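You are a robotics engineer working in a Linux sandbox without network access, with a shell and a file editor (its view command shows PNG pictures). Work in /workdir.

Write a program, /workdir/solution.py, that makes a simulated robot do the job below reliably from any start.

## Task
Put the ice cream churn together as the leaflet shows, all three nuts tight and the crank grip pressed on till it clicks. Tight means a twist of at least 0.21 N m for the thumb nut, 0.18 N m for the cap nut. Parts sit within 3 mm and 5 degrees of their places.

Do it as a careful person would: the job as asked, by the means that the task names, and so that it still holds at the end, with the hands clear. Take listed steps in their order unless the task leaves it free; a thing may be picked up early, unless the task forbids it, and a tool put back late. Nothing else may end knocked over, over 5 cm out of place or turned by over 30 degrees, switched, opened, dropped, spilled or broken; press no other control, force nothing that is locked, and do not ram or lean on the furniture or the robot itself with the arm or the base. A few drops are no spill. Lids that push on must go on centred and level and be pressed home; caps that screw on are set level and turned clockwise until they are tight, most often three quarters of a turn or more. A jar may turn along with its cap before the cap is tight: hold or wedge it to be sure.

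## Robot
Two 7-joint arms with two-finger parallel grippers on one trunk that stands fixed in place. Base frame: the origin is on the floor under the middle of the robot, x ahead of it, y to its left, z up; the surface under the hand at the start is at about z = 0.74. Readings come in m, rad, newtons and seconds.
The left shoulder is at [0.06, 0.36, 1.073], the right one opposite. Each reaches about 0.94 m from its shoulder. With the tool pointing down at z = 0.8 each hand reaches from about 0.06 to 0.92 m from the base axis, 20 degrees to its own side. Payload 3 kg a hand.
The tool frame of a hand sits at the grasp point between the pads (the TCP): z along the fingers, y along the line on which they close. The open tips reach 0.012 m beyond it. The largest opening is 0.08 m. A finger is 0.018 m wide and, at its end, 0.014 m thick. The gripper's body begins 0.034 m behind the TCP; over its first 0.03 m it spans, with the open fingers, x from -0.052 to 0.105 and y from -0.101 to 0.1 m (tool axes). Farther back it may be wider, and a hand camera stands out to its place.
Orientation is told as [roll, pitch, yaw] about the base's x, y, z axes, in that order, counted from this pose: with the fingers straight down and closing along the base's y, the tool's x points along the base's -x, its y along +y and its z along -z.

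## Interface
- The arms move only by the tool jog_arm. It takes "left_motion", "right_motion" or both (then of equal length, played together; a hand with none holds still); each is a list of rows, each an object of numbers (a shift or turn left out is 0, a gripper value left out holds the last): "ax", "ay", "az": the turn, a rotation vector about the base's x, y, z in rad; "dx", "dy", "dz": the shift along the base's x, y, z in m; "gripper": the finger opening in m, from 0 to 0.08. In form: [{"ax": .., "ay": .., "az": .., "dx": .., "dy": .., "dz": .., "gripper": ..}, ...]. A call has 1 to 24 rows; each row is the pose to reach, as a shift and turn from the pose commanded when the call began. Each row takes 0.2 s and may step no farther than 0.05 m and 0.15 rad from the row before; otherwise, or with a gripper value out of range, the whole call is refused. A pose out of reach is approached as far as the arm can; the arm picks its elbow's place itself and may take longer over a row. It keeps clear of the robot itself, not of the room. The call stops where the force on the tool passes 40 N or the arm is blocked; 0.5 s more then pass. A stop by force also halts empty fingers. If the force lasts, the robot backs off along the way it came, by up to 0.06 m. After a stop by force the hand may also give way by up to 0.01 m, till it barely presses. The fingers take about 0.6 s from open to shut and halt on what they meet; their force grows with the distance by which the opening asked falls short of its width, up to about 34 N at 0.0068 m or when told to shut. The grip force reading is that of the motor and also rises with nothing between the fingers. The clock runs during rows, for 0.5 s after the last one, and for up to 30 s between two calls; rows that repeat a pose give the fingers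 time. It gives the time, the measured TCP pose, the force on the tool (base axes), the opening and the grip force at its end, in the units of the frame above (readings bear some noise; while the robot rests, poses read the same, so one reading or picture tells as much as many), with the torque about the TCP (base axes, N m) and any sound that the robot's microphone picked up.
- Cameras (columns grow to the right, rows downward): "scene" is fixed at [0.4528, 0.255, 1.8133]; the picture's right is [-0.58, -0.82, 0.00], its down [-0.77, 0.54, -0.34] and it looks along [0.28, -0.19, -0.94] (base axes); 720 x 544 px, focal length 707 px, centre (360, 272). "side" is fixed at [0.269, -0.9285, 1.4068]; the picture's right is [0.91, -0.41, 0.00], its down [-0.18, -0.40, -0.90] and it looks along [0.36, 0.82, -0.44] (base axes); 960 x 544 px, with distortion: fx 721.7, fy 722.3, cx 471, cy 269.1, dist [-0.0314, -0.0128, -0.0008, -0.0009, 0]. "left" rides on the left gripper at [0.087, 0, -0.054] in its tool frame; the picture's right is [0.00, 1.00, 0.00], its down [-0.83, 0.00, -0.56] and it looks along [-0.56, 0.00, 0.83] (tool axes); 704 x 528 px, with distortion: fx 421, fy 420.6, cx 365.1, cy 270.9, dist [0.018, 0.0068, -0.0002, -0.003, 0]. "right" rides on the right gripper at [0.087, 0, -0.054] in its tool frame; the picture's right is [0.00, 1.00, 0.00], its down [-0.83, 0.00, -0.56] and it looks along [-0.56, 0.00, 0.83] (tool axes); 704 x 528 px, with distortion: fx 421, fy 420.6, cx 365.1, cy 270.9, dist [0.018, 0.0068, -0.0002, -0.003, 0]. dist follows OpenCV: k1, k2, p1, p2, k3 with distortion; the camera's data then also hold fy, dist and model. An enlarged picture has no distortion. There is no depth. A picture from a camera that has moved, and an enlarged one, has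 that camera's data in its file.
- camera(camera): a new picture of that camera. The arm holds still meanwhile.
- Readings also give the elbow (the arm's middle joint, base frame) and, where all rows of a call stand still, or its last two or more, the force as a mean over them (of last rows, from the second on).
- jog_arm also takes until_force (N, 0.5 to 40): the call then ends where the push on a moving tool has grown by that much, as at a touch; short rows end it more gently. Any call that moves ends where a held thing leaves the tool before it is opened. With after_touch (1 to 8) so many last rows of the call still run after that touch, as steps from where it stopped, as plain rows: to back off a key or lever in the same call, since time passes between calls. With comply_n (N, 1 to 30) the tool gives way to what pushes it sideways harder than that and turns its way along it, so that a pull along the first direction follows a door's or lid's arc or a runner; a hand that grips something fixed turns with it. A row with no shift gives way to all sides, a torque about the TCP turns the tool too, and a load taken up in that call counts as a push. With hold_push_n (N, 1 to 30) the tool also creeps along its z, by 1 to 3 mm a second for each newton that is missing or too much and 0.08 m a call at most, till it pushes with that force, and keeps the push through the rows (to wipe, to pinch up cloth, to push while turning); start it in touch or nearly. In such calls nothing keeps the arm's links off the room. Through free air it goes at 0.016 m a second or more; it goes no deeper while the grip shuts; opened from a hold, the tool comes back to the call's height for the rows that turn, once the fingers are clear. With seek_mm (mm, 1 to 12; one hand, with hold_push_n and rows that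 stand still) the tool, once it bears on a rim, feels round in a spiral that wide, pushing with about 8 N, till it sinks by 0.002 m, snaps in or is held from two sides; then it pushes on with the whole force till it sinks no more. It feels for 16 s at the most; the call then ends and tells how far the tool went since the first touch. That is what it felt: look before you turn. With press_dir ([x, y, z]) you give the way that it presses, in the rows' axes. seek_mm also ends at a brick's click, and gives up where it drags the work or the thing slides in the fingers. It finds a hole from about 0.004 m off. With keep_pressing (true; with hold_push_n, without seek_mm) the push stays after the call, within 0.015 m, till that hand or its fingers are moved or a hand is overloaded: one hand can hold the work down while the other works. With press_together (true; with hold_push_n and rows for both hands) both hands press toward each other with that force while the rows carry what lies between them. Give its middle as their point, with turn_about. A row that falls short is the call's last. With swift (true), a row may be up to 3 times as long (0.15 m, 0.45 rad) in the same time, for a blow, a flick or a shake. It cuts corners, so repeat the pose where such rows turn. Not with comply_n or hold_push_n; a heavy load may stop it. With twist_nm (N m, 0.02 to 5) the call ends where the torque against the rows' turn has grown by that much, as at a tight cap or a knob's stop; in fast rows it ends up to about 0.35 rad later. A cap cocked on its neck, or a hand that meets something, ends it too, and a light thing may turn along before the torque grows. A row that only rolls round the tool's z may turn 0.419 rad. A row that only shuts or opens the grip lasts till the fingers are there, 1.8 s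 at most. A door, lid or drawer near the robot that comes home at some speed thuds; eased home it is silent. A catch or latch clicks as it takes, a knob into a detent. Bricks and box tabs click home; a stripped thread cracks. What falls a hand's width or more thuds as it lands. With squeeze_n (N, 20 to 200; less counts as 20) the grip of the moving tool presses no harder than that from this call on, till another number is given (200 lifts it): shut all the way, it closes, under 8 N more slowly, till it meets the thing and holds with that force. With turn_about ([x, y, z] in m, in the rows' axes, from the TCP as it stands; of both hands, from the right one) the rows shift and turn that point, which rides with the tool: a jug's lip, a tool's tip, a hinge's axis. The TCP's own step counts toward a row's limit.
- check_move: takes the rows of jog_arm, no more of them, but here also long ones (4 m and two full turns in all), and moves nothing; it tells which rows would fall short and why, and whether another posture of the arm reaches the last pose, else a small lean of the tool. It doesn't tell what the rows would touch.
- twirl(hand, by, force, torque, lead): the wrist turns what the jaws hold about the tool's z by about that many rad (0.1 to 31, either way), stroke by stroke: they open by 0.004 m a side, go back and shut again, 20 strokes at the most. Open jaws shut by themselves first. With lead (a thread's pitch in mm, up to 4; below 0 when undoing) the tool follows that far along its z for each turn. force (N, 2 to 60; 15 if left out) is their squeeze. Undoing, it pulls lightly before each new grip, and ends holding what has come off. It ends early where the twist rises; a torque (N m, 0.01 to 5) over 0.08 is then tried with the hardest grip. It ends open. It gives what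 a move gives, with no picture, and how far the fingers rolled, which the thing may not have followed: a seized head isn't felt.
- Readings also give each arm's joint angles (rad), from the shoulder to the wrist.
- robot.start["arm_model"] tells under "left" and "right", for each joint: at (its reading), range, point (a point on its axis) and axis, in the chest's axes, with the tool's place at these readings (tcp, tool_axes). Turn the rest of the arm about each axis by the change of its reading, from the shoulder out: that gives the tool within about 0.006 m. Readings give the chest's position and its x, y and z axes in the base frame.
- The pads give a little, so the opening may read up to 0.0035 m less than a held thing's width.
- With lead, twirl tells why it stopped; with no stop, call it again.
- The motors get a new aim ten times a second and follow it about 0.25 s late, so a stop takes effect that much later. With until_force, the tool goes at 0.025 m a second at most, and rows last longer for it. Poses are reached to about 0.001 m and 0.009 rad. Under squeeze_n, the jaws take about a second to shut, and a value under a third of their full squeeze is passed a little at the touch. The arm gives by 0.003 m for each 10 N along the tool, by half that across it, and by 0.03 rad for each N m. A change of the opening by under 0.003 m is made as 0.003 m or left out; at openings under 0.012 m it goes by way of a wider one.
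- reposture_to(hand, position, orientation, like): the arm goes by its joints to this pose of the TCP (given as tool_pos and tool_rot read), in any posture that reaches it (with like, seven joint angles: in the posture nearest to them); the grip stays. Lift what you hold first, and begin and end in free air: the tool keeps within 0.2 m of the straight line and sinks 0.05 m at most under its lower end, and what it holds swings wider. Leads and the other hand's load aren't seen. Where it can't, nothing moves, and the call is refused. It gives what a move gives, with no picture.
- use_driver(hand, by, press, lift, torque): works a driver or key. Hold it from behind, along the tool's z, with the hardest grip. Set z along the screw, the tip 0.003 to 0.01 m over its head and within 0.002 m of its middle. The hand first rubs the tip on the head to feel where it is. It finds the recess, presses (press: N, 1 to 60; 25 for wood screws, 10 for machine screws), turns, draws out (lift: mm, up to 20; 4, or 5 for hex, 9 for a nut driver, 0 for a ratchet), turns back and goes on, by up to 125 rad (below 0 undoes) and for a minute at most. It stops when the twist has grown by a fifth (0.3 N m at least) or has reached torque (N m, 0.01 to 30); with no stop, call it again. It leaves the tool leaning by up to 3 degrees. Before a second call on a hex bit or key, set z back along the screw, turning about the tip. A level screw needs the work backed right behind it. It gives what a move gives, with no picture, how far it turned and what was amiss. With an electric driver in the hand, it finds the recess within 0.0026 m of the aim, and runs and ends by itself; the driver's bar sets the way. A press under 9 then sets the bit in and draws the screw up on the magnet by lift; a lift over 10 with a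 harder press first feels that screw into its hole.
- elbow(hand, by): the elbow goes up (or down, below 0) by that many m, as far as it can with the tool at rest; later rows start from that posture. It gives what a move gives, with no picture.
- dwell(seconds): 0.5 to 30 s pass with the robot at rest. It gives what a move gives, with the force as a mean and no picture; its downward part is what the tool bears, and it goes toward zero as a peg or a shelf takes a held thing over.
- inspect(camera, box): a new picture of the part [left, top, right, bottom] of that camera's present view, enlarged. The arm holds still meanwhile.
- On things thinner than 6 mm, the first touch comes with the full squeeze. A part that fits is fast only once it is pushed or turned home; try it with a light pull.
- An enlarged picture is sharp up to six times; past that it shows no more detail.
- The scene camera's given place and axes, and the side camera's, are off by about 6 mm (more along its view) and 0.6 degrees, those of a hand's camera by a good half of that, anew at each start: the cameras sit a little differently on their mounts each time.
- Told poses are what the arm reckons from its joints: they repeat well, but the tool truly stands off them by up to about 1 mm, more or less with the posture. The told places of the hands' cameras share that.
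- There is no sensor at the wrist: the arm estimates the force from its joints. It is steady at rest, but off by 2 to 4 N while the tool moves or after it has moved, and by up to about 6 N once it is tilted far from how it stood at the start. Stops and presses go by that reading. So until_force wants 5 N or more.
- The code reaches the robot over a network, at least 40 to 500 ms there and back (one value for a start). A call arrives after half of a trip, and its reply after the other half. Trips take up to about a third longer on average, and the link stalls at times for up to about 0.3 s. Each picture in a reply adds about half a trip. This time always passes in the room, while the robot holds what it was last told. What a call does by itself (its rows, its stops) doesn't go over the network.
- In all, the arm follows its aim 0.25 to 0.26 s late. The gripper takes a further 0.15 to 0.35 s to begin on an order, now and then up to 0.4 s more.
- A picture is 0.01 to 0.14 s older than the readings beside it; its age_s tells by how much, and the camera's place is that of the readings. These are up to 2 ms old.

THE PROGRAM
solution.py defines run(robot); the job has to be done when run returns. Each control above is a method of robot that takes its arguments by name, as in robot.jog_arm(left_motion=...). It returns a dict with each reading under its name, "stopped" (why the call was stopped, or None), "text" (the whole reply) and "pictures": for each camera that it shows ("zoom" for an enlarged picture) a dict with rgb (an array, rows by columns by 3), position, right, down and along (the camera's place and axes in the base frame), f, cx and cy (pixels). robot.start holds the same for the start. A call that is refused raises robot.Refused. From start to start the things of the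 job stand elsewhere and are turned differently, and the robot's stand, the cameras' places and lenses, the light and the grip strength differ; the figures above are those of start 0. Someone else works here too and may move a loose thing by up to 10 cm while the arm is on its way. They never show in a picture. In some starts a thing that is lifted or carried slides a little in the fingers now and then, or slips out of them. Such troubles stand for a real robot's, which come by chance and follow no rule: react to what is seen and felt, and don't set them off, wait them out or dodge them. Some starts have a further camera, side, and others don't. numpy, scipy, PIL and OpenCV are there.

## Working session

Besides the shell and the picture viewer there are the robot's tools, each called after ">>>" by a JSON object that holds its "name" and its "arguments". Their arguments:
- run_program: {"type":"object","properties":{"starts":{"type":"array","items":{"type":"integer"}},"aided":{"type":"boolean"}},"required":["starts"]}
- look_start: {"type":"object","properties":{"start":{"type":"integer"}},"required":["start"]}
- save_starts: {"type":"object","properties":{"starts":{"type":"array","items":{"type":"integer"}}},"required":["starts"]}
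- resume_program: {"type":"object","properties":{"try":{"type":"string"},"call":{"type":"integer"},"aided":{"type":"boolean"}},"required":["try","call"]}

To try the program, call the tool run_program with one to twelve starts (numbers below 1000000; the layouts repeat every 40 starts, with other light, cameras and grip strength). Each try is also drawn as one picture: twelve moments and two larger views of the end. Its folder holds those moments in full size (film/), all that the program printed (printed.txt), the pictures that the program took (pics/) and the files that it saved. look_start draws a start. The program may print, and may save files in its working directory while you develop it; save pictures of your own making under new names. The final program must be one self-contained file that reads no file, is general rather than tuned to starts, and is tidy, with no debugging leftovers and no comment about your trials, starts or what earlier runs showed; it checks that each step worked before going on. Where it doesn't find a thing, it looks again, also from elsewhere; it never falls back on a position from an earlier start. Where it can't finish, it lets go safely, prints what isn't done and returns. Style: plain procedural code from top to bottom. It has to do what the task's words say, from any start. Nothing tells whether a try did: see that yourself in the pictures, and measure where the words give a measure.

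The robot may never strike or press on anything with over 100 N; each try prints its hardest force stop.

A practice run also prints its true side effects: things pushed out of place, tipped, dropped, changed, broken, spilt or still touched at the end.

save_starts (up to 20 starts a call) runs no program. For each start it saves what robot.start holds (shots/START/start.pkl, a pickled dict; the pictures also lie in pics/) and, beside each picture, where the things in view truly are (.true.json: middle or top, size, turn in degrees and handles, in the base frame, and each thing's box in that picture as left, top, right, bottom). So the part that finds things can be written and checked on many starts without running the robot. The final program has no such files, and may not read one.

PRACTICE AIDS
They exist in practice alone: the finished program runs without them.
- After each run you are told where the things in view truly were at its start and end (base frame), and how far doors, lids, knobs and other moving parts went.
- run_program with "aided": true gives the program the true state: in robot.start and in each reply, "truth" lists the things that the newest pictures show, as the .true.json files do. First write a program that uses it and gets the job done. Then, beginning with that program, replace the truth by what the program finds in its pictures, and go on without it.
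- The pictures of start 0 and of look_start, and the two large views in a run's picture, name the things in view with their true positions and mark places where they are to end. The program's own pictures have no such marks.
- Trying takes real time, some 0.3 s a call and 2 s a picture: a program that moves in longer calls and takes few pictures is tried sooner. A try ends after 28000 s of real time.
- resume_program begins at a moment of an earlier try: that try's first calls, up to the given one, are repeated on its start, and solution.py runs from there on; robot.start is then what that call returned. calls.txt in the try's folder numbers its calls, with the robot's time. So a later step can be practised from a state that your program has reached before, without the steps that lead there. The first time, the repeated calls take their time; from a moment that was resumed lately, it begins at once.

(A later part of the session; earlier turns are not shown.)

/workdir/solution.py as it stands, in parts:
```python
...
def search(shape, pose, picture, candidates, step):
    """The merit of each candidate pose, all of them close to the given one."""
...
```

>>> {"name": "run_program", "arguments": {"starts": [0,3,5,6,7,8,9,10,13,14,15,16], "aided": true}}

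```text
start 0: the program ran to its end; ended at 651 s after 327 calls; force stops 0; side effects: ch grip is still touched; picture: runs/023_start0/film.png
truly, at the start (base frame, m): churn tub middle [0.717, 0.148, 0.821], turned -101.0 degrees; churn canister middle [0.677, 0.35, 0.79], turned -85.0 degrees; dasher middle [0.828, 0.349, 0.82], turned -81.0 degrees; canister lid middle [0.825, 0.476, 0.753], turned -75.0 degrees; churn bridge middle [0.782, -0.034, 0.746], turned 7.0 degrees; churn crank middle [0.884, -0.165, 0.758], turned -85.0 degrees; thumb nut middle [0.63, -0.117, 0.747], turned -95.0 degrees; thumb nut middle [0.626, -0.057, 0.747], turned -111.0 degrees; cap nut middle [0.765, -0.105, 0.75], turned -81.0 degrees; crank grip middle [0.695, -0.093, 0.763], turned -89.0 degrees
truly, at the end (base frame, m): churn tub middle [0.704, 0.153, 0.821], turned -105.0 degrees; churn canister middle [0.703, 0.153, 0.804], turned 172.0 degrees; dasher middle [0.703, 0.153, 0.834], turned -72.0 degrees; canister lid middle [0.703, 0.152, 0.86], turned -76.0 degrees; churn bridge middle [0.704, 0.153, 0.882], turned 75.0 degrees; churn crank middle [0.676, 0.145, 0.905], turned -161.0 degrees; thumb nut middle [0.678, 0.06, 0.901], turned 149.0 degrees; thumb nut middle [0.729, 0.245, 0.901], turned -92.0 degrees; cap nut middle [0.703, 0.153, 0.917], turned 149.0 degrees; crank grip middle [0.652, 0.137, 0.969], turned -166.0 degrees; dasher stand middle [0.829, 0.349, 0.751], turned -81.0 degrees; jar lid middle [0.676, -0.705, 0.76], turned -90.0 degrees; churn leaflet middle [1.067, 0.044, 0.873], turned -93.0 degrees
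9.7 y-120.8 t1.9] off=(0.2 0.2 0.7) turn=(-3.7 -30.5 0.2)  ERR(1.5 -1.5 -0.3) 0.2
299 t607 track bridge 0.70 [704.9 152.5 876.0 y74.5 t0.0] off=(0.2 -0.1 -0.0)  ERR(0.9 0.5 -0.0) -0.5
300 t607 shaft dasher 0.88 [706.3 151.9 757.9 y75.2 t1.0] off=(-1.3 0.2 0.0)  ERR(2.3 -0.1 -0.1) -32.8
308 t622 slide cap nut [703.8 151.9 905.7 y-120.8 t0.3] short=-0.0013 force=(-1.7 0.6 1.5)  ERR(-0.2 -2.1 -24.3) 0.2
312 t629 crank crank 0.81 [704.4 152.4 889.4 y-162.3 t9.5]  ERR(3.8 -1.0 9.4) -1.3
312 t629 == press on the grip 
314 t633 close grip 0.82 [695.6 -92.7 740.0 y-0.0 t0.0] off=(-0.0 0.8 -0.0)  ERR(0.6 0.3 -0.0)
321 t644 pick grip 0.0241 [695.6 -92.7 740.0 y-0.0 t0.0] hand=left cost=0.31 lean=0.0000 x=0.0000  ERR(0.6 0.3 -0.0)
324 t650   narrow/wide 0.71 0.69 (0.1 -0.3 -0.1) 
324 t650 held grip 0.71 [652.3 136.1 945.1 y-75.9 t0.4] off=(-0.1 0.0 0.3) turn=(4.0 5.5 -0.1)  ERR(0.3 -0.9 -0.9)
325 t650 track bridge 0.77 [703.5 152.9 876.0 y74.5 t0.0] off=(-1.3 0.5 -0.0)  ERR(-0.5 -0.1 -0.0) -0.5

start 3: the program ran to its end; ended at 267 s after 160 calls; force stops 1, the hardest at 41 N; side effects: ch bridge is still touched; picture: runs/023_start3/film.png
truly, at the start (base frame, m): churn tub middle [0.757, 0.17, 0.821], turned -89.0 degrees; churn canister middle [0.615, 0.374, 0.79], turned -83.0 degrees; dasher middle [0.745, 0.352, 0.82], turned -97.0 degrees; canister lid middle [0.77, 0.502, 0.753], turned -125.0 degrees; churn bridge middle [0.753, -0.041, 0.746], turned -6.0 degrees; churn crank middle [0.872, -0.132, 0.758], turned -111.0 degrees; thumb nut middle [0.735, 0.023, 0.747], turned -90.0 degrees; thumb nut middle [0.628, -0.129, 0.747], turned -124.0 degrees; cap nut middle [0.686, -0.127, 0.75], turned -81.0 degrees; crank grip middle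 [0.689, -0.186, 0.763], turned -76.0 degrees; dasher stand middle [0.745, 0.352, 0.751], turned -97.0 degrees
truly, at the end (base frame, m): churn tub middle [0.755, 0.189, 0.821], turned -89.0 degrees; churn canister middle [0.755, 0.188, 0.804], turned -157.0 degrees; dasher middle [0.755, 0.188, 0.834], turned -90.0 degrees; canister lid middle [0.755, 0.188, 0.859], turned -153.0 degrees; churn bridge middle [0.755, 0.19, 0.932], turned 94.0 degrees; churn crank middle [0.872, -0.132, 0.758], turned -111.0 degrees; thumb nut middle [0.735, 0.023, 0.747], turned -90.0 degrees; thumb nut middle [0.628, -0.129, 0.747], turned -124.0 degrees; cap nut middle [0.686, -0.127, 0.75], turned -81.0 degrees; crank grip middle [0.689, -0.186, 0.763], turned -76.0 degrees; dasher stand middle [0.745, 0.352, 0.751], turned -97.0 degrees; churn leaflet middle [1.006, 0.215, 0.873], turned -95.0 degrees; jar lid middle [0.676, -0.705, 0.76], turned -90.0 degrees
.4 0.1 -25.4) 1.6
  SETBACK the bridge does not go over the studs
136 t235 == lay on the bridge 
138 t238   narrow/wide 0.91 0.90 (-0.0 0.1 -0.4) 
138 t238 held bridge 0.91 [754.8 188.8 927.9 y-85.9 t0.4] off=(-0.1 -0.0 0.0) turn=(-0.7 1.5 -0.3)  ERR(-0.2 -0.2 -1.1) 0.1
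139 t238 track tub 0.58 [754.7 188.9 740.0 y-86.2 t0.0] off=(0.1 0.0 0.0)  ERR(-0.3 -0.1 0.0) 2.8
146 t249 slide bridge [754.9 188.9 900.6 y-86.4 t0.1] short=0.0246 force=(-1.1 -0.5 1.2)  ERR(-0.1 -0.1 -28.4) -0.4
  SETBACK the bridge does not go over the studs
148 t251 == lay on the bridge 
150 t254   narrow/wide 0.91 0.90 (0.0 0.1 -0.5) 
150 t254 held bridge 0.91 [754.3 189.0 928.3 y-86.0 t0.1] off=(-0.1 -0.0 0.0) turn=(-0.8 -2.0 -0.3)  ERR(-0.7 -1.0 -1.7) 0.0
151 t254 track tub 0.58 [754.5 189.0 740.0 y-86.1 t0.0] off=(-0.2 0.1 0.0)  ERR(-0.5 -0.0 0.0) 2.9
158 t265 slide bridge [754.7 189.4 900.5 y-86.5 t0.1] short=0.0245 force=(-0.4 0.8 0.4)  ERR(-0.3 0.4 -29.5) -0.5
  SETBACK the bridge does not go over the studs

start 5: the program ran to its end; ended at 289 s after 161 calls; force stops 0; side effects: ch bridge is still touched; picture: runs/023_start5/film.png
truly, at the start (base frame, m): churn tub middle [0.787, 0.154, 0.821], turned -88.0 degrees; churn canister middle [0.617, 0.241, 0.79], turned -94.0 degrees; dasher middle [0.792, 0.333, 0.82], turned -105.0 degrees; canister lid middle [0.658, 0.441, 0.753], turned -58.0 degrees; churn bridge middle [0.698, -0.029, 0.746], turned -2.0 degrees; churn crank middle [0.855, -0.113, 0.758], turned -102.0 degrees; thumb nut middle [0.672, -0.099, 0.747], turned -73.0 degrees; thumb nut middle [0.598, -0.128, 0.747], turned -106.0 degrees; cap nut middle [0.756, -0.147, 0.75], turned -97.0 degrees; crank grip middle [0.766, -0.211, 0.763], turned -69.0 degrees; dasher stand middle [0.792, 0.333, 0.751], turned -105.0 degrees
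truly, at the end (base frame, m): churn tub middle [0.776, 0.161, 0.821], turned -92.0 degrees; churn canister middle [0.776, 0.161, 0.804], turned -173.0 degrees; dasher middle [0.776, 0.161, 0.834], turned -88.0 degrees; canister lid middle [0.776, 0.161, 0.86], turned -59.0 degrees; churn bridge middle [0.776, 0.16, 0.932], turned -86.0 degrees; churn crank middle [0.855, -0.113, 0.758], turned -102.0 degrees; thumb nut middle [0.672, -0.099, 0.747], turned -73.0 degrees; thumb nut middle [0.598, -0.128, 0.747], turned -106.0 degrees; cap nut middle [0.756, -0.147, 0.75], turned -97.0 degrees; crank grip middle [0.766, -0.211, 0.763], turned -69.0 degrees; dasher stand middle [0.792, 0.333, 0.751], turned -105.0 degrees; churn leaflet middle [1.001, 0.236, 0.873], turned -93.0 degrees; jar lid middle [0.676, -0.705, 0.76], turned -90.0 degrees
-0.5)  ERR(0.7 -0.3 -26.5) 1.7
  SETBACK the bridge does not go over the studs
137 t255 == lay on the bridge 
139 t257   narrow/wide 0.83 0.83 (0.0 0.0 0.0) 
139 t257 held bridge 0.83 [776.5 160.4 927.5 y-89.9 t0.4] off=(0.0 0.0 0.0) turn=(-0.1 2.6 0.8)  ERR(0.5 0.4 -0.5) 0.1
140 t257 track tub 0.51 [776.3 160.1 740.0 y-87.8 t0.0] off=(-0.2 0.1 0.0)  ERR(0.3 -0.9 0.0) 4.2
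147 t270 slide bridge [776.6 159.9 900.6 y-87.9 t0.2] short=0.0246 force=(-0.6 0.1 -1.4)  ERR(0.6 -0.1 -27.4) 2.1
  SETBACK the bridge does not go over the studs
149 t272 == lay on the bridge 
151 t274   narrow/wide 0.83 0.83 (-0.0 0.0 -0.1) 
151 t274 held bridge 0.83 [776.3 160.3 927.7 y-88.0 t0.2] off=(-0.0 -0.0 -0.1) turn=(-0.7 1.6 1.2)  ERR(0.3 0.3 -1.3) -0.0
152 t274 track tub 0.54 [776.3 160.4 740.0 y-86.2 t0.0] off=(0.0 0.3 0.0)  ERR(0.3 -0.6 0.0) 5.8
159 t286 slide bridge [776.6 160.3 900.8 y-86.2 t0.2] short=0.0248 force=(-1.4 0.7 -3.4)  ERR(0.6 0.3 -28.2) 1.8
  SETBACK the bridge does not go over the studs

start 6: the program ran to its end; ended at 492 s after 345 calls; force stops 0; side effects: ch bridge is still touched; picture: runs/023_start6/film.png
truly, at the start (base frame, m): churn tub middle [0.715, 0.146, 0.821], turned -101.0 degrees; churn canister middle [0.636, 0.33, 0.79], turned -89.0 degrees; dasher middle [0.829, 0.337, 0.82], turned -79.0 degrees; canister lid middle [0.805, 0.504, 0.753], turned -53.0 degrees; churn bridge middle [0.711, -0.043, 0.746], turned 5.0 degrees; churn crank middle [0.81, -0.157, 0.758], turned -93.0 degrees; thumb nut middle [0.628, -0.108, 0.747], turned -82.0 degrees; thumb nut middle [0.75, -0.231, 0.747], turned -62.0 degrees; cap nut middle [0.73, -0.138, 0.75], turned -84.0 degrees; crank grip middle [0.681, -0.158, 0.763], turned -122.0 degrees
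truly, at the end (base frame, m): churn tub middle [0.715, 0.146, 0.821], turned -101.0 degrees; churn canister middle [0.716, 0.145, 0.804], turned -159.0 degrees; dasher middle [0.716, 0.145, 0.834], turned -86.0 degrees; canister lid middle [0.716, 0.145, 0.859], turned -69.0 degrees; churn bridge middle [0.716, 0.144, 0.931], turned 80.0 degrees; churn crank middle [0.81, -0.157, 0.758], turned -93.0 degrees; thumb nut middle [0.628, -0.108, 0.747], turned -82.0 degrees; thumb nut middle [0.75, -0.231, 0.747], turned -62.0 degrees; cap nut middle [0.73, -0.138, 0.75], turned -84.0 degrees; crank grip middle [0.681, -0.158, 0.763], turned -122.0 degrees; dasher stand middle [0.829, 0.337, 0.751], turned -79.0 degrees; churn leaflet middle [1.041, 0.026, 0.873], turned -72.0 degrees; jar lid middle [0.676, -0.705, 0.76], turned -90.0 degrees
e=(0.5 0.5 0.3)  ERR(1.4 1.6 -28.0) 2.1
  SETBACK the bridge does not go over the studs
323 t463 == lay on the bridge 
325 t465   narrow/wide 0.85 0.52 (0.2 0.6 0.7) 
325 t465 held bridge 0.85 [715.2 144.6 927.2 y80.0 t0.2] off=(-0.0 0.0 0.1) turn=(-0.2 1.4 0.1)  ERR(0.2 1.6 -0.8) 0.0
326 t465 track tub 0.69 [716.0 145.1 740.0 y-100.6 t0.0] off=(0.3 0.2 0.0)  ERR(1.0 -0.9 0.0) 0.4
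331 t475 slide bridge [715.6 146.5 899.0 y79.2 t0.4] short=0.0226 force=(1.5 0.3 0.2)  ERR(0.6 3.5 -29.0) -0.8
  SETBACK the bridge does not go over the studs
333 t476 == lay on the bridge 
335 t479   narrow/wide 0.86 0.52 (0.2 0.7 0.7) 
335 t479 held bridge 0.86 [716.4 144.9 928.4 y79.4 t0.3] off=(-0.0 0.0 -0.0) turn=(0.0 1.9 0.7)  ERR(0.4 1.9 -0.6) -0.6
336 t479 track tub 0.61 [716.1 144.6 740.0 y-99.8 t0.0] off=(0.1 -0.5 0.0)  ERR(1.1 -1.4 0.0) 1.2
343 t490 slide bridge [716.2 144.4 900.2 y80.0 t0.5] short=0.0237 force=(0.0 0.0 2.0)  ERR(0.2 1.4 -28.8) -0.0
  SETBACK the bridge does not go over the studs

start 7: the program ran to its end; ended at 252 s after 140 calls; force stops 0; side effects: ch bridge is still touched; picture: runs/023_start7/film.png
truly, at the start (base frame, m): churn tub middle [0.731, 0.159, 0.821], turned -95.0 degrees; churn canister middle [0.623, 0.358, 0.79], turned -91.0 degrees; dasher middle [0.738, 0.351, 0.82], turned -82.0 degrees; canister lid middle [0.802, 0.481, 0.753], turned -76.0 degrees; churn bridge middle [0.693, -0.028, 0.746], turned 5.0 degrees; churn crank middle [0.888, -0.067, 0.758], turned -111.0 degrees; thumb nut middle [0.601, -0.085, 0.747], turned -96.0 degrees; thumb nut middle [0.66, -0.137, 0.747], turned -91.0 degrees; cap nut middle [0.719, -0.104, 0.75], turned -101.0 degrees; crank grip middle [0.851, -0.206, 0.763], turned -69.0 degrees; dasher stand middle [0.738, 0.351, 0.751], turned -82.0 degrees
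truly, at the end (base frame, m): churn tub middle [0.731, 0.159, 0.821], turned -95.0 degrees; churn canister middle [0.732, 0.159, 0.804], turned -171.0 degrees; dasher middle [0.732, 0.16, 0.834], turned -95.0 degrees; canister lid middle [0.732, 0.159, 0.859], turned -125.0 degrees; churn bridge middle [0.73, 0.156, 0.932], turned 85.0 degrees; churn crank middle [0.888, -0.067, 0.758], turned -111.0 degrees; thumb nut middle [0.601, -0.085, 0.747], turned -96.0 degrees; thumb nut middle [0.66, -0.137, 0.747], turned -91.0 degrees; cap nut middle [0.719, -0.104, 0.75], turned -101.0 degrees; crank grip middle [0.851, -0.206, 0.763], turned -69.0 degrees; dasher stand middle [0.738, 0.351, 0.751], turned -82.0 degrees; churn leaflet middle [1.078, 0.233, 0.873], turned -92.0 degrees; jar lid middle [0.676, -0.705, 0.76], turned -90.0 degrees
0 0.9)  ERR(-1.8 1.9 -28.2) 0.8
  SETBACK the bridge does not go over the studs
119 t222 == lay on the bridge 
121 t224   narrow/wide 0.83 0.82 (-0.0 -0.1 0.0) 
121 t224 held bridge 0.83 [730.4 157.5 928.0 y86.4 t0.2] off=(0.0 0.0 0.0) turn=(0.1 2.8 0.0)  ERR(0.4 2.5 -1.0) -0.6
122 t224 track tub 0.65 [730.9 157.7 740.0 y-93.6 t0.0] off=(0.2 0.1 0.0)  ERR(-0.1 -1.3 0.0) 1.4
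126 t234 slide bridge [730.8 157.9 900.4 y86.4 t0.4] short=0.0242 force=(0.6 0.3 0.7)  ERR(0.8 2.9 -28.6) -0.6
  SETBACK the bridge does not go over the studs
128 t236 == lay on the bridge 
130 t238   narrow/wide 0.84 0.83 (-0.0 -0.2 0.1) 
130 t238 held bridge 0.84 [731.0 158.2 927.8 y86.4 t0.2] off=(-0.0 -0.0 -0.0) turn=(-0.4 2.3 0.2)  ERR(0.0 2.2 -1.2) -0.6
131 t238 track tub 0.65 [730.6 157.8 740.0 y-95.2 t0.0] off=(-0.3 0.0 0.0)  ERR(-0.4 -1.2 0.0) -0.2
138 t250 slide bridge [731.0 157.8 900.4 y85.0 t0.3] short=0.0243 force=(0.5 0.2 -0.2)  ERR(0.0 1.8 -28.6) -2.0
  SETBACK the bridge does not go over the studs

start 8: the program ran to its end; ended at 510 s after 293 calls; force stops 0; side effects: ch grip is still touched; picture: runs/023_start8/film.png
truly, at the start (base frame, m): churn tub middle [0.766, 0.131, 0.821], turned -87.0 degrees; churn canister middle [0.655, 0.331, 0.79], turned -100.0 degrees; dasher middle [0.834, 0.325, 0.82], turned -108.0 degrees; canister lid middle [0.761, 0.493, 0.753], turned -124.0 degrees; churn bridge middle [0.676, -0.043, 0.746], turned -3.0 degrees; churn crank middle [0.883, -0.094, 0.758], turned -95.0 degrees; thumb nut middle [0.679, -0.114, 0.747], turned -104.0 degrees; thumb nut middle [0.604, -0.142, 0.747], turned -114.0 degrees; cap nut middle [0.822, -0.081, 0.75], turned -82.0 degrees; crank grip middle [0.662, -0.194, 0.763], turned -64.0 degrees
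truly, at the end (base frame, m): churn tub middle [0.765, 0.131, 0.821], turned -87.0 degrees; churn canister middle [0.765, 0.132, 0.804], turned -171.0 degrees; dasher middle [0.765, 0.131, 0.834], turned -68.0 degrees; canister lid middle [0.765, 0.131, 0.859], turned 179.0 degrees; churn bridge middle [0.765, 0.132, 0.882], turned -87.0 degrees; churn crank middle [0.738, 0.121, 0.905], turned -158.0 degrees; thumb nut middle [0.771, 0.035, 0.901], turned -102.0 degrees; thumb nut middle [0.76, 0.227, 0.901], turned -88.0 degrees; cap nut middle [0.764, 0.131, 0.917], turned 154.0 degrees; crank grip middle [0.715, 0.111, 0.969], turned -122.0 degrees; dasher stand middle [0.834, 0.325, 0.751], turned -108.0 degrees; churn leaflet middle [1.094, 0.123, 0.873], turned -96.0 degrees; jar lid middle [0.676, -0.705, 0.76], turned -90.0 degrees
.6 9.3) -0.7
260 t453 == press on the grip 
260 t453 plan move grip 0.36 right [620.0 -160.0 740.0 y0.0 t0.0]  ERR(-42.0 34.0 0.0)
263 t463 close grip 0.81 [661.7 -194.5 740.0 y0.0 t0.0] off=(0.0 -2.8 -0.0)  ERR(-0.3 -0.5 -0.0)
270 t472 pick grip 0.0248 [661.7 -194.5 740.0 y0.0 t0.0] hand=right cost=-0.28 lean=0.0000 x=0.0000  ERR(-0.3 -0.5 -0.0)
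273 t476   narrow/wide 0.66 0.56 (4.1 -0.1 -3.0) 
273 t476 held grip 0.66 [621.5 -160.1 759.8 y0.1 t1.6] off=(-0.1 -0.1 0.7) turn=(1.0 -33.9 0.0)  ERR(0.5 -0.1 -1.2)
282 t494 close grip 0.80 [619.4 -159.6 740.0 y-0.0 t0.0] off=(-0.8 0.7 -0.0)  ERR(-0.6 0.4 -0.0)
289 t503 pick grip 0.0247 [619.4 -159.6 740.0 y-0.0 t0.0] hand=left cost=-0.21 lean=0.0000 x=0.0000  ERR(-0.6 0.4 -0.0)
292 t510   narrow/wide 0.70 0.70 (-0.0 -0.0 0.0) 
292 t510 held grip 0.70 [715.2 111.1 944.5 y-56.8 t1.7] off=(0.0 0.2 1.6) turn=(3.4 -24.3 0.1)  ERR(0.2 0.1 -1.5)
293 t510 track bridge 0.72 [763.7 132.4 876.0 y93.0 t0.0] off=(-0.6 -2.0 -0.0)  ERR(-1.3 0.4 -0.0) 0.0

start 9: the program ran to its end; ended at 533 s after 300 calls; force stops 0; side effects: ch grip is still touched; picture: runs/023_start9/film.png
truly, at the start (base frame, m): churn tub middle [0.772, 0.148, 0.821], turned -69.0 degrees; churn canister middle [0.611, 0.349, 0.79], turned -81.0 degrees; dasher middle [0.752, 0.365, 0.82], turned -86.0 degrees; canister lid middle [0.671, 0.505, 0.753], turned -70.0 degrees; churn bridge middle [0.758, -0.019, 0.746], turned -2.0 degrees; churn crank middle [0.838, -0.098, 0.758], turned -81.0 degrees; thumb nut middle [0.596, -0.017, 0.747], turned -89.0 degrees; thumb nut middle [0.676, -0.155, 0.747], turned -82.0 degrees; cap nut middle [0.704, -0.078, 0.75], turned -108.0 degrees; crank grip middle [0.724, -0.213, 0.763], turned -86.0 degrees; dasher stand middle [0.752, 0.365, 0.751], turned -86.0 degrees
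truly, at the end (base frame, m): churn tub middle [0.758, 0.184, 0.821], turned -71.0 degrees; churn canister middle [0.758, 0.183, 0.804], turned 179.0 degrees; dasher middle [0.757, 0.183, 0.834], turned -70.0 degrees; canister lid middle [0.758, 0.183, 0.859], turned -66.0 degrees; churn bridge middle [0.758, 0.184, 0.882], turned 109.0 degrees; churn crank middle [0.732, 0.173, 0.906], turned -160.0 degrees; thumb nut middle [0.726, 0.275, 0.901], turned -87.0 degrees; thumb nut middle [0.79, 0.094, 0.901], turned -40.0 degrees; cap nut middle [0.757, 0.183, 0.917], turned -86.0 degrees; crank grip middle [0.707, 0.164, 0.968], turned -142.0 degrees; dasher stand middle [0.752, 0.365, 0.751], turned -86.0 degrees; churn leaflet middle [1.022, 0.177, 0.873], turned -88.0 degrees; jar lid middle [0.676, -0.705, 0.76], turned -90.0 degrees
.0) 1.0
267 t473 == press on the grip 
267 t473 plan move grip 0.71 right [640.0 -140.0 740.0 y0.0 t0.0]  ERR(-84.0 73.0 0.0)
270 t485 close grip 0.82 [723.6 -214.0 740.0 y0.0 t0.0] off=(0.6 -1.3 -0.0)  ERR(-0.4 -1.0 -0.0)
277 t494 pick grip 0.0247 [723.6 -214.0 740.0 y0.0 t0.0] hand=right cost=-0.29 lean=0.0000 x=0.0000  ERR(-0.4 -1.0 -0.0)
280 t498   narrow/wide 0.67 0.61 (0.9 -0.1 -0.6) 
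280 t498 held grip 0.67 [640.6 -140.1 759.7 y-0.1 t1.8] off=(0.0 0.2 0.2) turn=(-5.8 -31.7 -0.1)  ERR(0.6 -0.1 -0.3)
288 t515 close grip 0.83 [639.5 -139.5 740.0 y0.2 t0.0] off=(-1.0 0.1 -0.0)  ERR(-0.5 -0.5 -0.0)
295 t525 pick grip 0.0247 [639.5 -139.5 740.0 y0.2 t0.0] hand=left cost=-0.18 lean=0.0000 x=0.0000  ERR(-0.5 -0.5 -0.0)
299 t532   narrow/wide 0.62 0.59 (1.8 -2.4 -2.2) 
299 t532 held grip 0.62 [706.6 163.4 944.3 y-56.6 t2.3] off=(-0.2 -0.1 1.3) turn=(8.4 -36.1 0.4)  ERR(-0.4 -0.6 -0.7)
300 t532 track bridge 0.65 [758.6 179.2 876.0 y109.0 t0.0] off=(0.7 -4.0 -0.0)  ERR(0.6 -4.8 -0.0) 0.0

start 10: the program ran to its end; ended at 619 s after 348 calls; force stops 0; side effects: ch grip is still touched; picture: runs/023_start10/film.png
truly, at the start (base frame, m): churn tub middle [0.765, 0.136, 0.821], turned -95.0 degrees; churn canister middle [0.667, 0.329, 0.79], turned -60.0 degrees; dasher middle [0.835, 0.324, 0.82], turned -106.0 degrees; canister lid middle [0.623, 0.467, 0.753], turned -80.0 degrees; churn bridge middle [0.702, -0.028, 0.746], turned -7.0 degrees; churn crank middle [0.878, -0.039, 0.758], turned -87.0 degrees; thumb nut middle [0.602, -0.091, 0.747], turned -89.0 degrees; thumb nut middle [0.663, -0.146, 0.747], turned -55.0 degrees; cap nut middle [0.727, -0.101, 0.75], turned -111.0 degrees; crank grip middle [0.827, -0.198, 0.763], turned -84.0 degrees; dasher stand middle [0.835, 0.324, 0.751], turned -106.0 degrees
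truly, at the end (base frame, m): churn tub middle [0.765, 0.136, 0.821], turned -95.0 degrees; churn canister middle [0.764, 0.136, 0.804], turned 12.0 degrees; dasher middle [0.764, 0.136, 0.834], turned -71.0 degrees; canister lid middle [0.764, 0.136, 0.859], turned -145.0 degrees; churn bridge middle [0.765, 0.136, 0.882], turned -95.0 degrees; churn crank middle [0.738, 0.127, 0.905], turned -160.0 degrees; thumb nut middle [0.757, 0.04, 0.901], turned -93.0 degrees; thumb nut middle [0.773, 0.232, 0.901], turned -33.0 degrees; cap nut middle [0.764, 0.136, 0.917], turned -93.0 degrees; crank grip middle [0.714, 0.118, 0.969], turned -149.0 degrees; dasher stand middle [0.836, 0.324, 0.751], turned -106.0 degrees; churn leaflet middle [1.093, 0.174, 0.873], turned -94.0 degrees; jar lid middle [0.676, -0.705, 0.76], turned -90.0 degrees
3 9.5) -1.1
320 t565 == press on the grip 
320 t565 plan move grip 1.58 right [680.0 -100.0 740.0 y-0.0 t0.0]  ERR(-147.0 98.0 0.0)
323 t578 close grip 0.80 [827.1 -198.9 740.0 y-0.0 t0.0] off=(-0.1 -3.5 -0.0)  ERR(0.1 -0.9 -0.0)
327 t584 pick grip 0.0244 [827.1 -198.9 740.0 y-0.0 t0.0] hand=right cost=-0.14 lean=0.15 x=0.0000  ERR(0.1 -0.9 -0.0)
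330 t589   narrow/wide 0.69 0.68 (0.5 0.5 -0.3) 
330 t589 held grip 0.69 [681.8 -99.5 759.1 y-0.0 t2.4] off=(0.1 -0.1 1.2) turn=(7.6 -33.7 -1.1)  ERR(0.8 -0.5 -0.9)
338 t606 close grip 0.82 [679.5 -99.1 740.0 y-0.0 t0.0] off=(-0.5 0.8 -0.0)  ERR(0.5 -0.1 -0.0)
342 t612 pick grip 0.0247 [679.5 -99.1 740.0 y-0.0 t0.0] hand=left cost=-0.0051 lean=0.0000 x=0.0000  ERR(0.5 -0.1 -0.0)
345 t618   narrow/wide 0.65 0.55 (1.6 -3.9 -3.2) 
345 t618 held grip 0.65 [714.4 117.5 945.0 y-63.7 t0.3] off=(-0.0 0.1 0.7) turn=(-2.2 2.4 0.1)  ERR(0.4 -0.5 -1.0)
346 t618 track bridge 0.86 [765.3 133.8 876.0 y85.4 t0.0] off=(-0.2 -2.0 -0.0)  ERR(0.3 -2.2 -0.0) 0.4

start 13: the program ran to its end; ended at 285 s after 149 calls; force stops 0; side effects: ch bridge is still touched; picture: runs/023_start13/film.png
truly, at the start (base frame, m): churn tub middle [0.733, 0.153, 0.821], turned -92.0 degrees; churn canister middle [0.635, 0.35, 0.79], turned -103.0 degrees; dasher middle [0.764, 0.351, 0.82], turned -103.0 degrees; canister lid middle [0.735, 0.508, 0.753], turned -100.0 degrees; churn bridge middle [0.753, -0.002, 0.746], turned 1.0 degrees; churn crank middle [0.784, -0.177, 0.758], turned -86.0 degrees; thumb nut middle [0.631, -0.07, 0.747], turned -71.0 degrees; thumb nut middle [0.576, -0.055, 0.747], turned -57.0 degrees; cap nut middle [0.73, -0.065, 0.75], turned -91.0 degrees; crank grip middle [0.84, -0.154, 0.763], turned -69.0 degrees
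truly, at the end (base frame, m): churn tub middle [0.765, 0.172, 0.821], turned -87.0 degrees; churn canister middle [0.765, 0.173, 0.804], turned -177.0 degrees; dasher middle [0.765, 0.173, 0.834], turned -86.0 degrees; canister lid middle [0.765, 0.172, 0.859], turned -98.0 degrees; churn bridge middle [0.765, 0.17, 0.932], turned 95.0 degrees; churn crank middle [0.784, -0.177, 0.758], turned -86.0 degrees; thumb nut middle [0.631, -0.07, 0.747], turned -71.0 degrees; thumb nut middle [0.576, -0.055, 0.747], turned -57.0 degrees; cap nut middle [0.73, -0.065, 0.75], turned -91.0 degrees; crank grip middle [0.84, -0.154, 0.763], turned -69.0 degrees; churn leaflet middle [1.031, 0.054, 0.873], turned -84.0 degrees; dasher stand middle [0.764, 0.351, 0.751], turned -103.0 degrees; jar lid middle [0.676, -0.705, 0.76], turned -90.0 degrees
.3)  ERR(1.6 0.1 -28.9) 1.7
  SETBACK the bridge does not go over the studs
131 t256 == lay on the bridge 
133 t258   narrow/wide 0.86 0.80 (-0.0 0.2 0.3) 
133 t258 held bridge 0.86 [765.4 172.1 928.2 y-85.0 t0.3] off=(-0.1 0.0 0.0) turn=(-0.3 1.9 0.6)  ERR(0.4 2.1 -0.8) 0.0
134 t258 track tub 0.63 [764.7 171.1 740.0 y-85.0 t0.0] off=(-1.0 -0.3 0.0)  ERR(-0.3 -0.9 0.0) 2.0
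138 t268 slide bridge [765.0 171.4 900.2 y-85.3 t0.1] short=0.0243 force=(0.1 0.6 -0.2)  ERR(-0.0 1.4 -28.8) -0.3
  SETBACK the bridge does not go over the studs
140 t271 == lay on the bridge 
142 t273   narrow/wide 0.86 0.82 (-0.0 0.2 0.3) 
142 t273 held bridge 0.86 [764.9 171.5 928.1 y-84.9 t0.2] off=(-0.1 -0.0 0.1) turn=(0.0 8.4 0.5)  ERR(-0.1 1.5 -0.9) 0.1
143 t273 track tub 0.65 [765.1 171.0 740.0 y-85.0 t0.0] off=(0.3 -0.2 0.0)  ERR(0.1 -1.0 0.0) 2.0
147 t283 slide bridge [764.9 171.3 900.3 y-85.3 t0.2] short=0.0242 force=(0.9 -0.5 0.0)  ERR(-0.1 1.3 -28.7) -0.3
  SETBACK the bridge does not go over the studs

start 14: the program ran to its end; ended at 642 s after 363 calls; force stops 0; side effects: none; picture: runs/023_start14/film.png
truly, at the start (base frame, m): churn tub middle [0.749, 0.157, 0.821], turned -85.0 degrees; churn canister middle [0.673, 0.349, 0.79], turned -77.0 degrees; dasher middle [0.848, 0.374, 0.82], turned -95.0 degrees; canister lid middle [0.808, 0.501, 0.753], turned -114.0 degrees; churn bridge middle [0.738, -0.026, 0.746], turned -13.0 degrees; churn crank middle [0.795, -0.185, 0.758], turned -78.0 degrees; thumb nut middle [0.596, -0.123, 0.747], turned -82.0 degrees; thumb nut middle [0.688, -0.146, 0.747], turned -97.0 degrees; cap nut middle [0.763, -0.106, 0.75], turned -83.0 degrees; crank grip middle [0.609, -0.18, 0.763], turned -126.0 degrees; dasher stand middle [0.848, 0.374, 0.751], turned -95.0 degrees
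truly, at the end (base frame, m): churn tub middle [0.772, 0.181, 0.821], turned -79.0 degrees; churn canister middle [0.772, 0.18, 0.804], turned 11.0 degrees; dasher middle [0.772, 0.18, 0.834], turned -68.0 degrees; canister lid middle [0.772, 0.18, 0.859], turned -150.0 degrees; churn bridge middle [0.771, 0.181, 0.882], turned -79.0 degrees; churn crank middle [0.745, 0.17, 0.905], turned -158.0 degrees; thumb nut middle [0.789, 0.087, 0.901], turned -34.0 degrees; thumb nut middle [0.754, 0.276, 0.901], turned -18.0 degrees; cap nut middle [0.713, 0.012, 0.754], turned -80.0 degrees; crank grip middle [0.609, -0.18, 0.763], turned -126.0 degrees; dasher stand middle [0.848, 0.374, 0.751], turned -95.0 degrees; churn leaflet middle [1.06, 0.209, 0.873], turned -77.0 degrees
.0 y-17.2 t0.0]  ERR(1.0 -17.0 1.0) -27.2
331 t583 close cap nut 0.33 [713.4 27.2 740.0 y31.6 t0.0] off=(-5.0 -14.5 -0.0)  ERR(-1.6 9.2 3.0) -20.4
332 t583 find cap nut 0.37 [711.6 21.6 740.0 y-15.8 t0.0]  ERR(-3.4 3.6 3.0) -7.8
336 t593 find cap nut 0.37 [712.9 16.8 740.0 y-1.5 t0.0]  ERR(-2.1 -1.2 3.0) 6.5
339 t599 find cap nut 0.48 [714.3 18.8 740.0 y-6.7 t0.0]  ERR(-0.7 0.8 3.0) 1.3
342 t605 find cap nut 0.51 [710.5 19.9 740.0 y50.5 t0.0]  ERR(-4.5 1.9 3.0) -1.5
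344 t608 find cap nut 0.30 [988.5 197.1 740.0 y47.9 t0.0]  ERR(273.5 179.1 3.0) -4.1
347 t616 find cap nut 0.33 [712.9 22.3 740.0 y25.5 t0.0]  ERR(-2.1 4.3 3.0) -26.5
350 t622 find cap nut 0.60 [712.6 17.7 740.0 y34.5 t0.0]  ERR(-2.4 -0.3 3.0) -17.5
353 t631 close cap nut 0.48 [712.1 23.1 740.0 y41.7 t0.0] off=(-0.5 5.4 -0.0)  ERR(-2.9 5.1 3.0) -10.3
360 t640 pick cap nut 0.0205 [712.1 23.1 740.0 y41.7 t0.0] hand=right cost=0.75 lean=0.30 x=0.0000  ERR(-2.9 5.1 3.0) -10.3
  SETBACK the fingers did not close on the cap nut

start 15: the program ran to its end; ended at 518 s after 297 calls; force stops 0; side effects: ch grip is still touched; picture: runs/023_start15/film.png
truly, at the start (base frame, m): churn tub middle [0.71, 0.166, 0.821], turned -87.0 degrees; churn canister middle [0.675, 0.349, 0.79], turned -83.0 degrees; dasher middle [0.84, 0.364, 0.82], turned -91.0 degrees; canister lid middle [0.668, 0.509, 0.753], turned -56.0 degrees; churn bridge middle [0.678, -0.008, 0.746], turned -10.0 degrees; churn crank middle [0.811, -0.124, 0.758], turned -62.0 degrees; thumb nut middle [0.585, -0.11, 0.747], turned -116.0 degrees; thumb nut middle [0.61, -0.181, 0.747], turned -82.0 degrees; cap nut middle [0.686, -0.119, 0.75], turned -117.0 degrees; crank grip middle [0.699, -0.219, 0.763], turned -81.0 degrees; dasher stand middle [0.84, 0.364, 0.751], turned -91.0 degrees; churn leaflet middle [1.0, 0.029, 0.873], turned -92.0 degrees
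truly, at the end (base frame, m): churn tub middle [0.733, 0.177, 0.821], turned -82.0 degrees; churn canister middle [0.732, 0.177, 0.804], turned -91.0 degrees; dasher middle [0.732, 0.177, 0.834], turned -71.0 degrees; canister lid middle [0.732, 0.177, 0.86], turned -78.0 degrees; churn bridge middle [0.732, 0.177, 0.882], turned -82.0 degrees; churn crank middle [0.705, 0.168, 0.905], turned -161.0 degrees; thumb nut middle [0.746, 0.081, 0.901], turned -98.0 degrees; thumb nut middle [0.719, 0.272, 0.901], turned -81.0 degrees; cap nut middle [0.731, 0.177, 0.917], turned 158.0 degrees; crank grip middle [0.681, 0.159, 0.97], turned -132.0 degrees; dasher stand middle [0.84, 0.364, 0.751], turned -91.0 degrees; churn leaflet middle [1.0, 0.029, 0.873], turned -92.0 degrees; jar lid middle [0.676, -0.705, 0.76], turned -90.0 degrees
0.5 8.5) -1.1
266 t462 == press on the grip 
266 t462 plan move grip 0.59 right [620.0 -160.0 740.0 y-0.0 t0.0]  ERR(-79.0 59.0 0.0)
269 t473 close grip 0.83 [699.0 -219.1 740.0 y-0.0 t0.0] off=(2.9 -0.7 -0.0)  ERR(0.0 -0.1 -0.0)
273 t480 pick grip 0.0246 [699.0 -219.1 740.0 y-0.0 t0.0] hand=right cost=-0.29 lean=0.0000 x=0.0000  ERR(0.0 -0.1 -0.0)
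276 t484   narrow/wide 0.72 0.63 (1.4 0.0 -1.0) 
276 t484 held grip 0.72 [620.4 -160.7 758.8 y-0.1 t0.7] off=(-0.1 0.0 1.0) turn=(-3.0 6.3 0.0)  ERR(0.4 0.3 -0.2)
285 t501 close grip 0.84 [620.6 -159.2 740.0 y-0.0 t0.0] off=(0.0 0.5 0.0)  ERR(0.6 0.8 0.0)
292 t510 pick grip 0.0246 [620.6 -159.2 740.0 y-0.0 t0.0] hand=left cost=-0.20 lean=0.0000 x=0.0000  ERR(0.6 0.8 0.0)
296 t517   narrow/wide 0.66 0.60 (1.1 -1.2 -1.2) 
296 t517 held grip 0.66 [681.3 158.6 946.2 y-51.8 t1.9] off=(-0.2 0.0 -0.5) turn=(-1.2 -35.4 -0.1)  ERR(0.3 -0.4 -0.8)
297 t517 track bridge 0.75 [731.9 174.8 876.0 y97.5 t0.0] off=(-1.0 -3.3 -0.0)  ERR(-0.1 -2.2 -0.0) -0.5

start 16: the program ran to its end; ended at 254 s after 156 calls; force stops 0; side effects: ch bridge is still touched; picture: runs/023_start16/film.png
truly, at the start (base frame, m): churn tub middle [0.772, 0.144, 0.821], turned -81.0 degrees; churn canister middle [0.679, 0.331, 0.79], turned -98.0 degrees; dasher middle [0.796, 0.335, 0.82], turned -80.0 degrees; canister lid middle [0.774, 0.513, 0.753], turned -122.0 degrees; churn bridge middle [0.706, -0.023, 0.746], turned 0.0 degrees; churn crank middle [0.909, -0.122, 0.758], turned -95.0 degrees; thumb nut middle [0.617, -0.076, 0.747], turned -71.0 degrees; thumb nut middle [0.697, -0.226, 0.747], turned -93.0 degrees; cap nut middle [0.807, -0.111, 0.75], turned -59.0 degrees; crank grip middle [0.726, -0.146, 0.763], turned -88.0 degrees; dasher stand middle [0.796, 0.335, 0.751], turned -80.0 degrees
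truly, at the end (base frame, m): churn tub middle [0.762, 0.141, 0.821], turned -84.0 degrees; churn canister middle [0.763, 0.142, 0.804], turned -30.0 degrees; dasher middle [0.763, 0.142, 0.834], turned -84.0 degrees; canister lid middle [0.763, 0.141, 0.859], turned -117.0 degrees; churn bridge middle [0.762, 0.137, 0.931], turned 93.0 degrees; churn crank middle [0.909, -0.122, 0.758], turned -95.0 degrees; thumb nut middle [0.617, -0.076, 0.747], turned -71.0 degrees; thumb nut middle [0.697, -0.226, 0.747], turned -93.0 degrees; cap nut middle [0.807, -0.111, 0.75], turned -59.0 degrees; crank grip middle [0.726, -0.146, 0.763], turned -88.0 degrees; churn leaflet middle [1.029, 0.209, 0.873], turned -100.0 degrees; dasher stand middle [0.796, 0.335, 0.751], turned -80.0 degrees; jar lid middle [0.676, -0.705, 0.76], turned -90.0 degrees
-1.1)  ERR(1.4 3.6 -26.9) -1.2
  SETBACK the bridge does not go over the studs
135 t228 == lay on the bridge 
137 t230   narrow/wide 0.85 0.84 (0.0 0.0 0.1) 
137 t230 held bridge 0.85 [763.6 141.7 927.5 y93.7 t0.6] off=(-0.0 0.0 -0.0) turn=(0.1 8.7 1.8)  ERR(-0.4 3.7 -0.5) -0.3
138 t230 track tub 0.58 [760.7 141.9 740.0 y-86.3 t0.0] off=(-3.0 0.7 0.0)  ERR(-1.3 0.9 0.0) -2.3
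142 t238 slide bridge [760.5 142.7 900.5 y94.1 t0.1] short=0.0244 force=(-0.5 0.6 -0.4)  ERR(-3.5 4.7 -27.5) 0.1
  SETBACK the bridge does not go over the studs
144 t240 == lay on the bridge 
146 t242   narrow/wide 0.84 0.83 (0.0 0.0 0.1) 
146 t242 held bridge 0.84 [760.8 142.0 928.6 y93.5 t0.1] off=(0.0 0.0 -0.0) turn=(-0.2 6.1 0.9)  ERR(-0.2 3.0 0.6) -0.5
147 t242 track tub 0.56 [762.4 140.1 740.0 y-87.2 t0.0] off=(1.7 -1.7 0.0)  ERR(0.4 -0.9 0.0) -3.2
154 t253 slide bridge [761.8 140.2 901.2 y93.1 t0.5] short=0.0247 force=(-1.0 -0.5 -1.0)  ERR(0.8 1.2 -26.8) -0.9
  SETBACK the bridge does not go over the studs
```

```bash
cd /workdir
ls -l --time-style=full-iso runs/023_start14/printed.txt runs/023_start14/solution.py | cut -c30-90
for s in 0 3 5 6 7 8 9 10 13 14 15 16; do echo "--$s"; dev/pr 023_start$s/ 210 >/dev/null 2>&1; grep -h 'EVENT\|SETBACK\|\[stop\|heard\|Error' runs/023_start$s/printed.txt | grep -v 'studs' | cut -c1-260; python3 - <<EOF
import re
for l in open('/workdir/runs/023_start$s/printed.txt'):
    m=re.search(r'held .* off=\((\S+) (\S+) (\S+)\) turn=\((\S+) (\S+) (\S+)\)',l)
    if m:
        v=list(map(float,m.groups()))
        if max(map(abs,v[:3]))>2.5 or max(map(abs,v[3:]))>45: print(l.strip()[:170])
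    m=re.search(r'close \D+ (0\.\d+)',l)
    if m and float(m.group(1))<.45: print(l.strip()[:150])
EOF
done
```

```text
4 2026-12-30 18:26:42.866848972 +0000 runs/023_start14/printe
8 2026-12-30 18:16:10.083122967 +0000 runs/023_start14/soluti
--0
  [stop] 115 stopped in row 5 (right hand): the held thing left the tool; the commanded pose is now the measured one
  EVENT lost bridge right at [782.4 -32.7 794.1 y6.9 t0.2] tub [704.8 151.7 740.0 y-105.6 t0.0]
  EVENT truth {'name': 'churn bridge', 'centre': [0.78, -0.035, 0.746], 'size': [0.224, 0.032, 0.012], 'yaw': 9.0, 'tilt': 0, 'foot_top_z': [0.74, 0.752]}
  SETBACK the bridge slipped out of the fingers
  [stop] 175 stopped in row 5 (left hand): the held thing left the tool; the commanded pose is now the measured one
  EVENT lost first nut left at [629.2 -117.4 787.1 y-5.4 t0.0] tub [703.7 152.0 740.0 y-105.6 t0.0]
  EVENT truth {'name': 'thumb nut', 'centre': [0.638, -0.122, 0.747], 'size': [0.028, 0.028, 0.015], 'yaw': -96.0, 'tilt': 0, 'foot_top_z': [0.74, 0.755]}
  EVENT truth {'name': 'thumb nut', 'centre': [0.626, -0.057, 0.747], 'size': [0.028, 0.028, 0.015], 'yaw': -111.0, 'tilt': 0, 'foot_top_z': [0.74, 0.755]}
  SETBACK the first nut slipped out of the fingers
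--3
  [stop] 108 stopped in row 4 (left hand): the force on the tool passed its limit at 41 N (the readings are from after the stop); the commanded pose is now the measured one
--5
--6
  SETBACK the dasher does not go into its socket
  SETBACK the dasher does not go into its socket
45 t83 held dasher 0.44 [715.8 140.1 842.6 y77.0 t2.5] off=(0.0 0.2 31.2) turn=(6.4 -40.8 0.4)  ERR(0.8 -4.9 5.6) -3.0
245 t339 held dasher 0.36 [729.9 104.4 876.1 y77.1 t16.0] off=(0.1 -0.2 2.3) turn=(-0.6 -281.7 -2.0)  ERR(6.9 -20.6 10.1) -14.9
--7
55 t114 close lid 0.20 [796.3 493.9 740.0 y0.0 t0.0] off=(-3.7 12.6 -0.0)  ERR(-72.7 20.9 -0.0)
--8
59 t113 close lid 0.15 [748.7 501.9 740.0 y-0.0 t0.0] off=(-10.3 11.7 -0.0)  ERR(-41.3 -44.1 -0.0)
--9
69 t128 held dasher 0.67 [757.4 180.9 853.6 y109.0 t0.8] off=(-0.2 0.1 19.6) turn=(4.1 -9.0 0.0)  ERR(0.4 -1.1 -0.4) -0.0
--10
  [stop] 74 stopped in row 5 (left hand): the held thing left the tool; the commanded pose is now the measured one
  EVENT lost lid left at [624.4 467.5 793.4 y-0.0 t0.5] tub [767.6 133.1 740.0 y-92.2 t0.0]
  EVENT truth {'name': 'canister lid', 'centre': [0.625, 0.473, 0.753], 'size': [0.094, 0.094, 0.025], 'yaw': -82.0, 'tilt': 0, 'foot_top_z': [0.74, 0.765]}
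  SETBACK the lid slipped out of the fingers
  [stop] 209 stopped in row 5 (left hand): the held thing left the tool; the commanded pose is now the measured one
  EVENT lost second nut left at [640.5 -138.8 785.0 y-25.8 t0.2] tub [765.8 135.4 740.0 y-93.5 t0.0]
  EVENT truth {'name': 'thumb nut', 'centre': [0.757, 0.04, 0.901], 'size': [0.028, 0.028, 0.015], 'yaw': -93.0, 'tilt': 0, 'foot_top_z': [0.894, 0.909]}
  EVENT truth {'name': 'thumb nut', 'centre': [0.64, -0.14, 0.747], 'size': [0.028, 0.028, 0.015], 'yaw': -55.0, 'tilt': 0, 'foot_top_z': [0.74, 0.755]}
  SETBACK the second nut slipped out of the fingers
148 t263 held bridge 0.78 [767.0 134.4 930.8 y86.7 t4.6] off=(0.5 0.2 1.4) turn=(-3.1 -78.5 0.9)  ERR(1.0 -1.6 8.8) 0.7
--13
--14
  [stop] 164 stopped in row 8 (right hand): the held thing left the tool; the commanded pose is now the measured one
  EVENT lost second nut right at [668.0 -127.0 795.6 y-63.3 t0.3] tub [771.7 182.5 740.0 y-78.7 t0.0]
  EVENT truth {'name': 'thumb nut', 'centre': [0.789, 0.087, 0.901], 'size': [0.028, 0.028, 0.015], 'yaw': -35.0, 'tilt': 0, 'foot_top_z': [0.894, 0.909]}
  EVENT truth {'name': 'thumb nut', 'centre': [0.672, -0.132, 0.747], 'size': [0.028, 0.028, 0.015], 'yaw': -141.0, 'tilt': 0, 'foot_top_z': [0.74, 0.755]}
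  SETBACK the second nut slipped out of the fingers
  [stop] 300 stopped in row 11 (left hand): the held thing left the tool; the commanded pose is now the measured one
  [text] 300 heard: thud
  EVENT lost cap nut left at [738.2 70.9 931.0 y2.4 t0.4] tub [771.9 182.4 740.0 y-78.4 t0.0]
  EVENT truth {'name': 'cap nut', 'centre': [0.719, 0.037, 0.754], 'size': [0.027, 0.027, 0.021], 'yaw': -80.0, 'tilt': 90, 'foot_top_z': [0.739, 0.768]}
  SETBACK the cap nut slipped out of the fingers
  SETBACK the fingers did not close on the cap nut
  SETBACK the fingers did not close on the cap nut
174 t311 close second nut 0.17 [659.0 -138.4 740.0 y62.4 t0.0] off=(-9.6 -9.4 0.0)  ERR(-15.0 73.6 0.0) -3.6
238 t418 held crank 0.74 [679.7 -80.5 756.7 y1.8 t1.4] off=(-0.4 -0.0 2.9) turn=(-0.7 20.8 -0.0)  ERR(-1.3 0.5 -1.3) -0.2
331 t583 close cap nut 0.33 [713.4 27.2 740.0 y31.6 t0.0] off=(-5.0 -14.5 -0.0)  ERR(-1.6 9.2 3.0) -20.4
--15
--16
```

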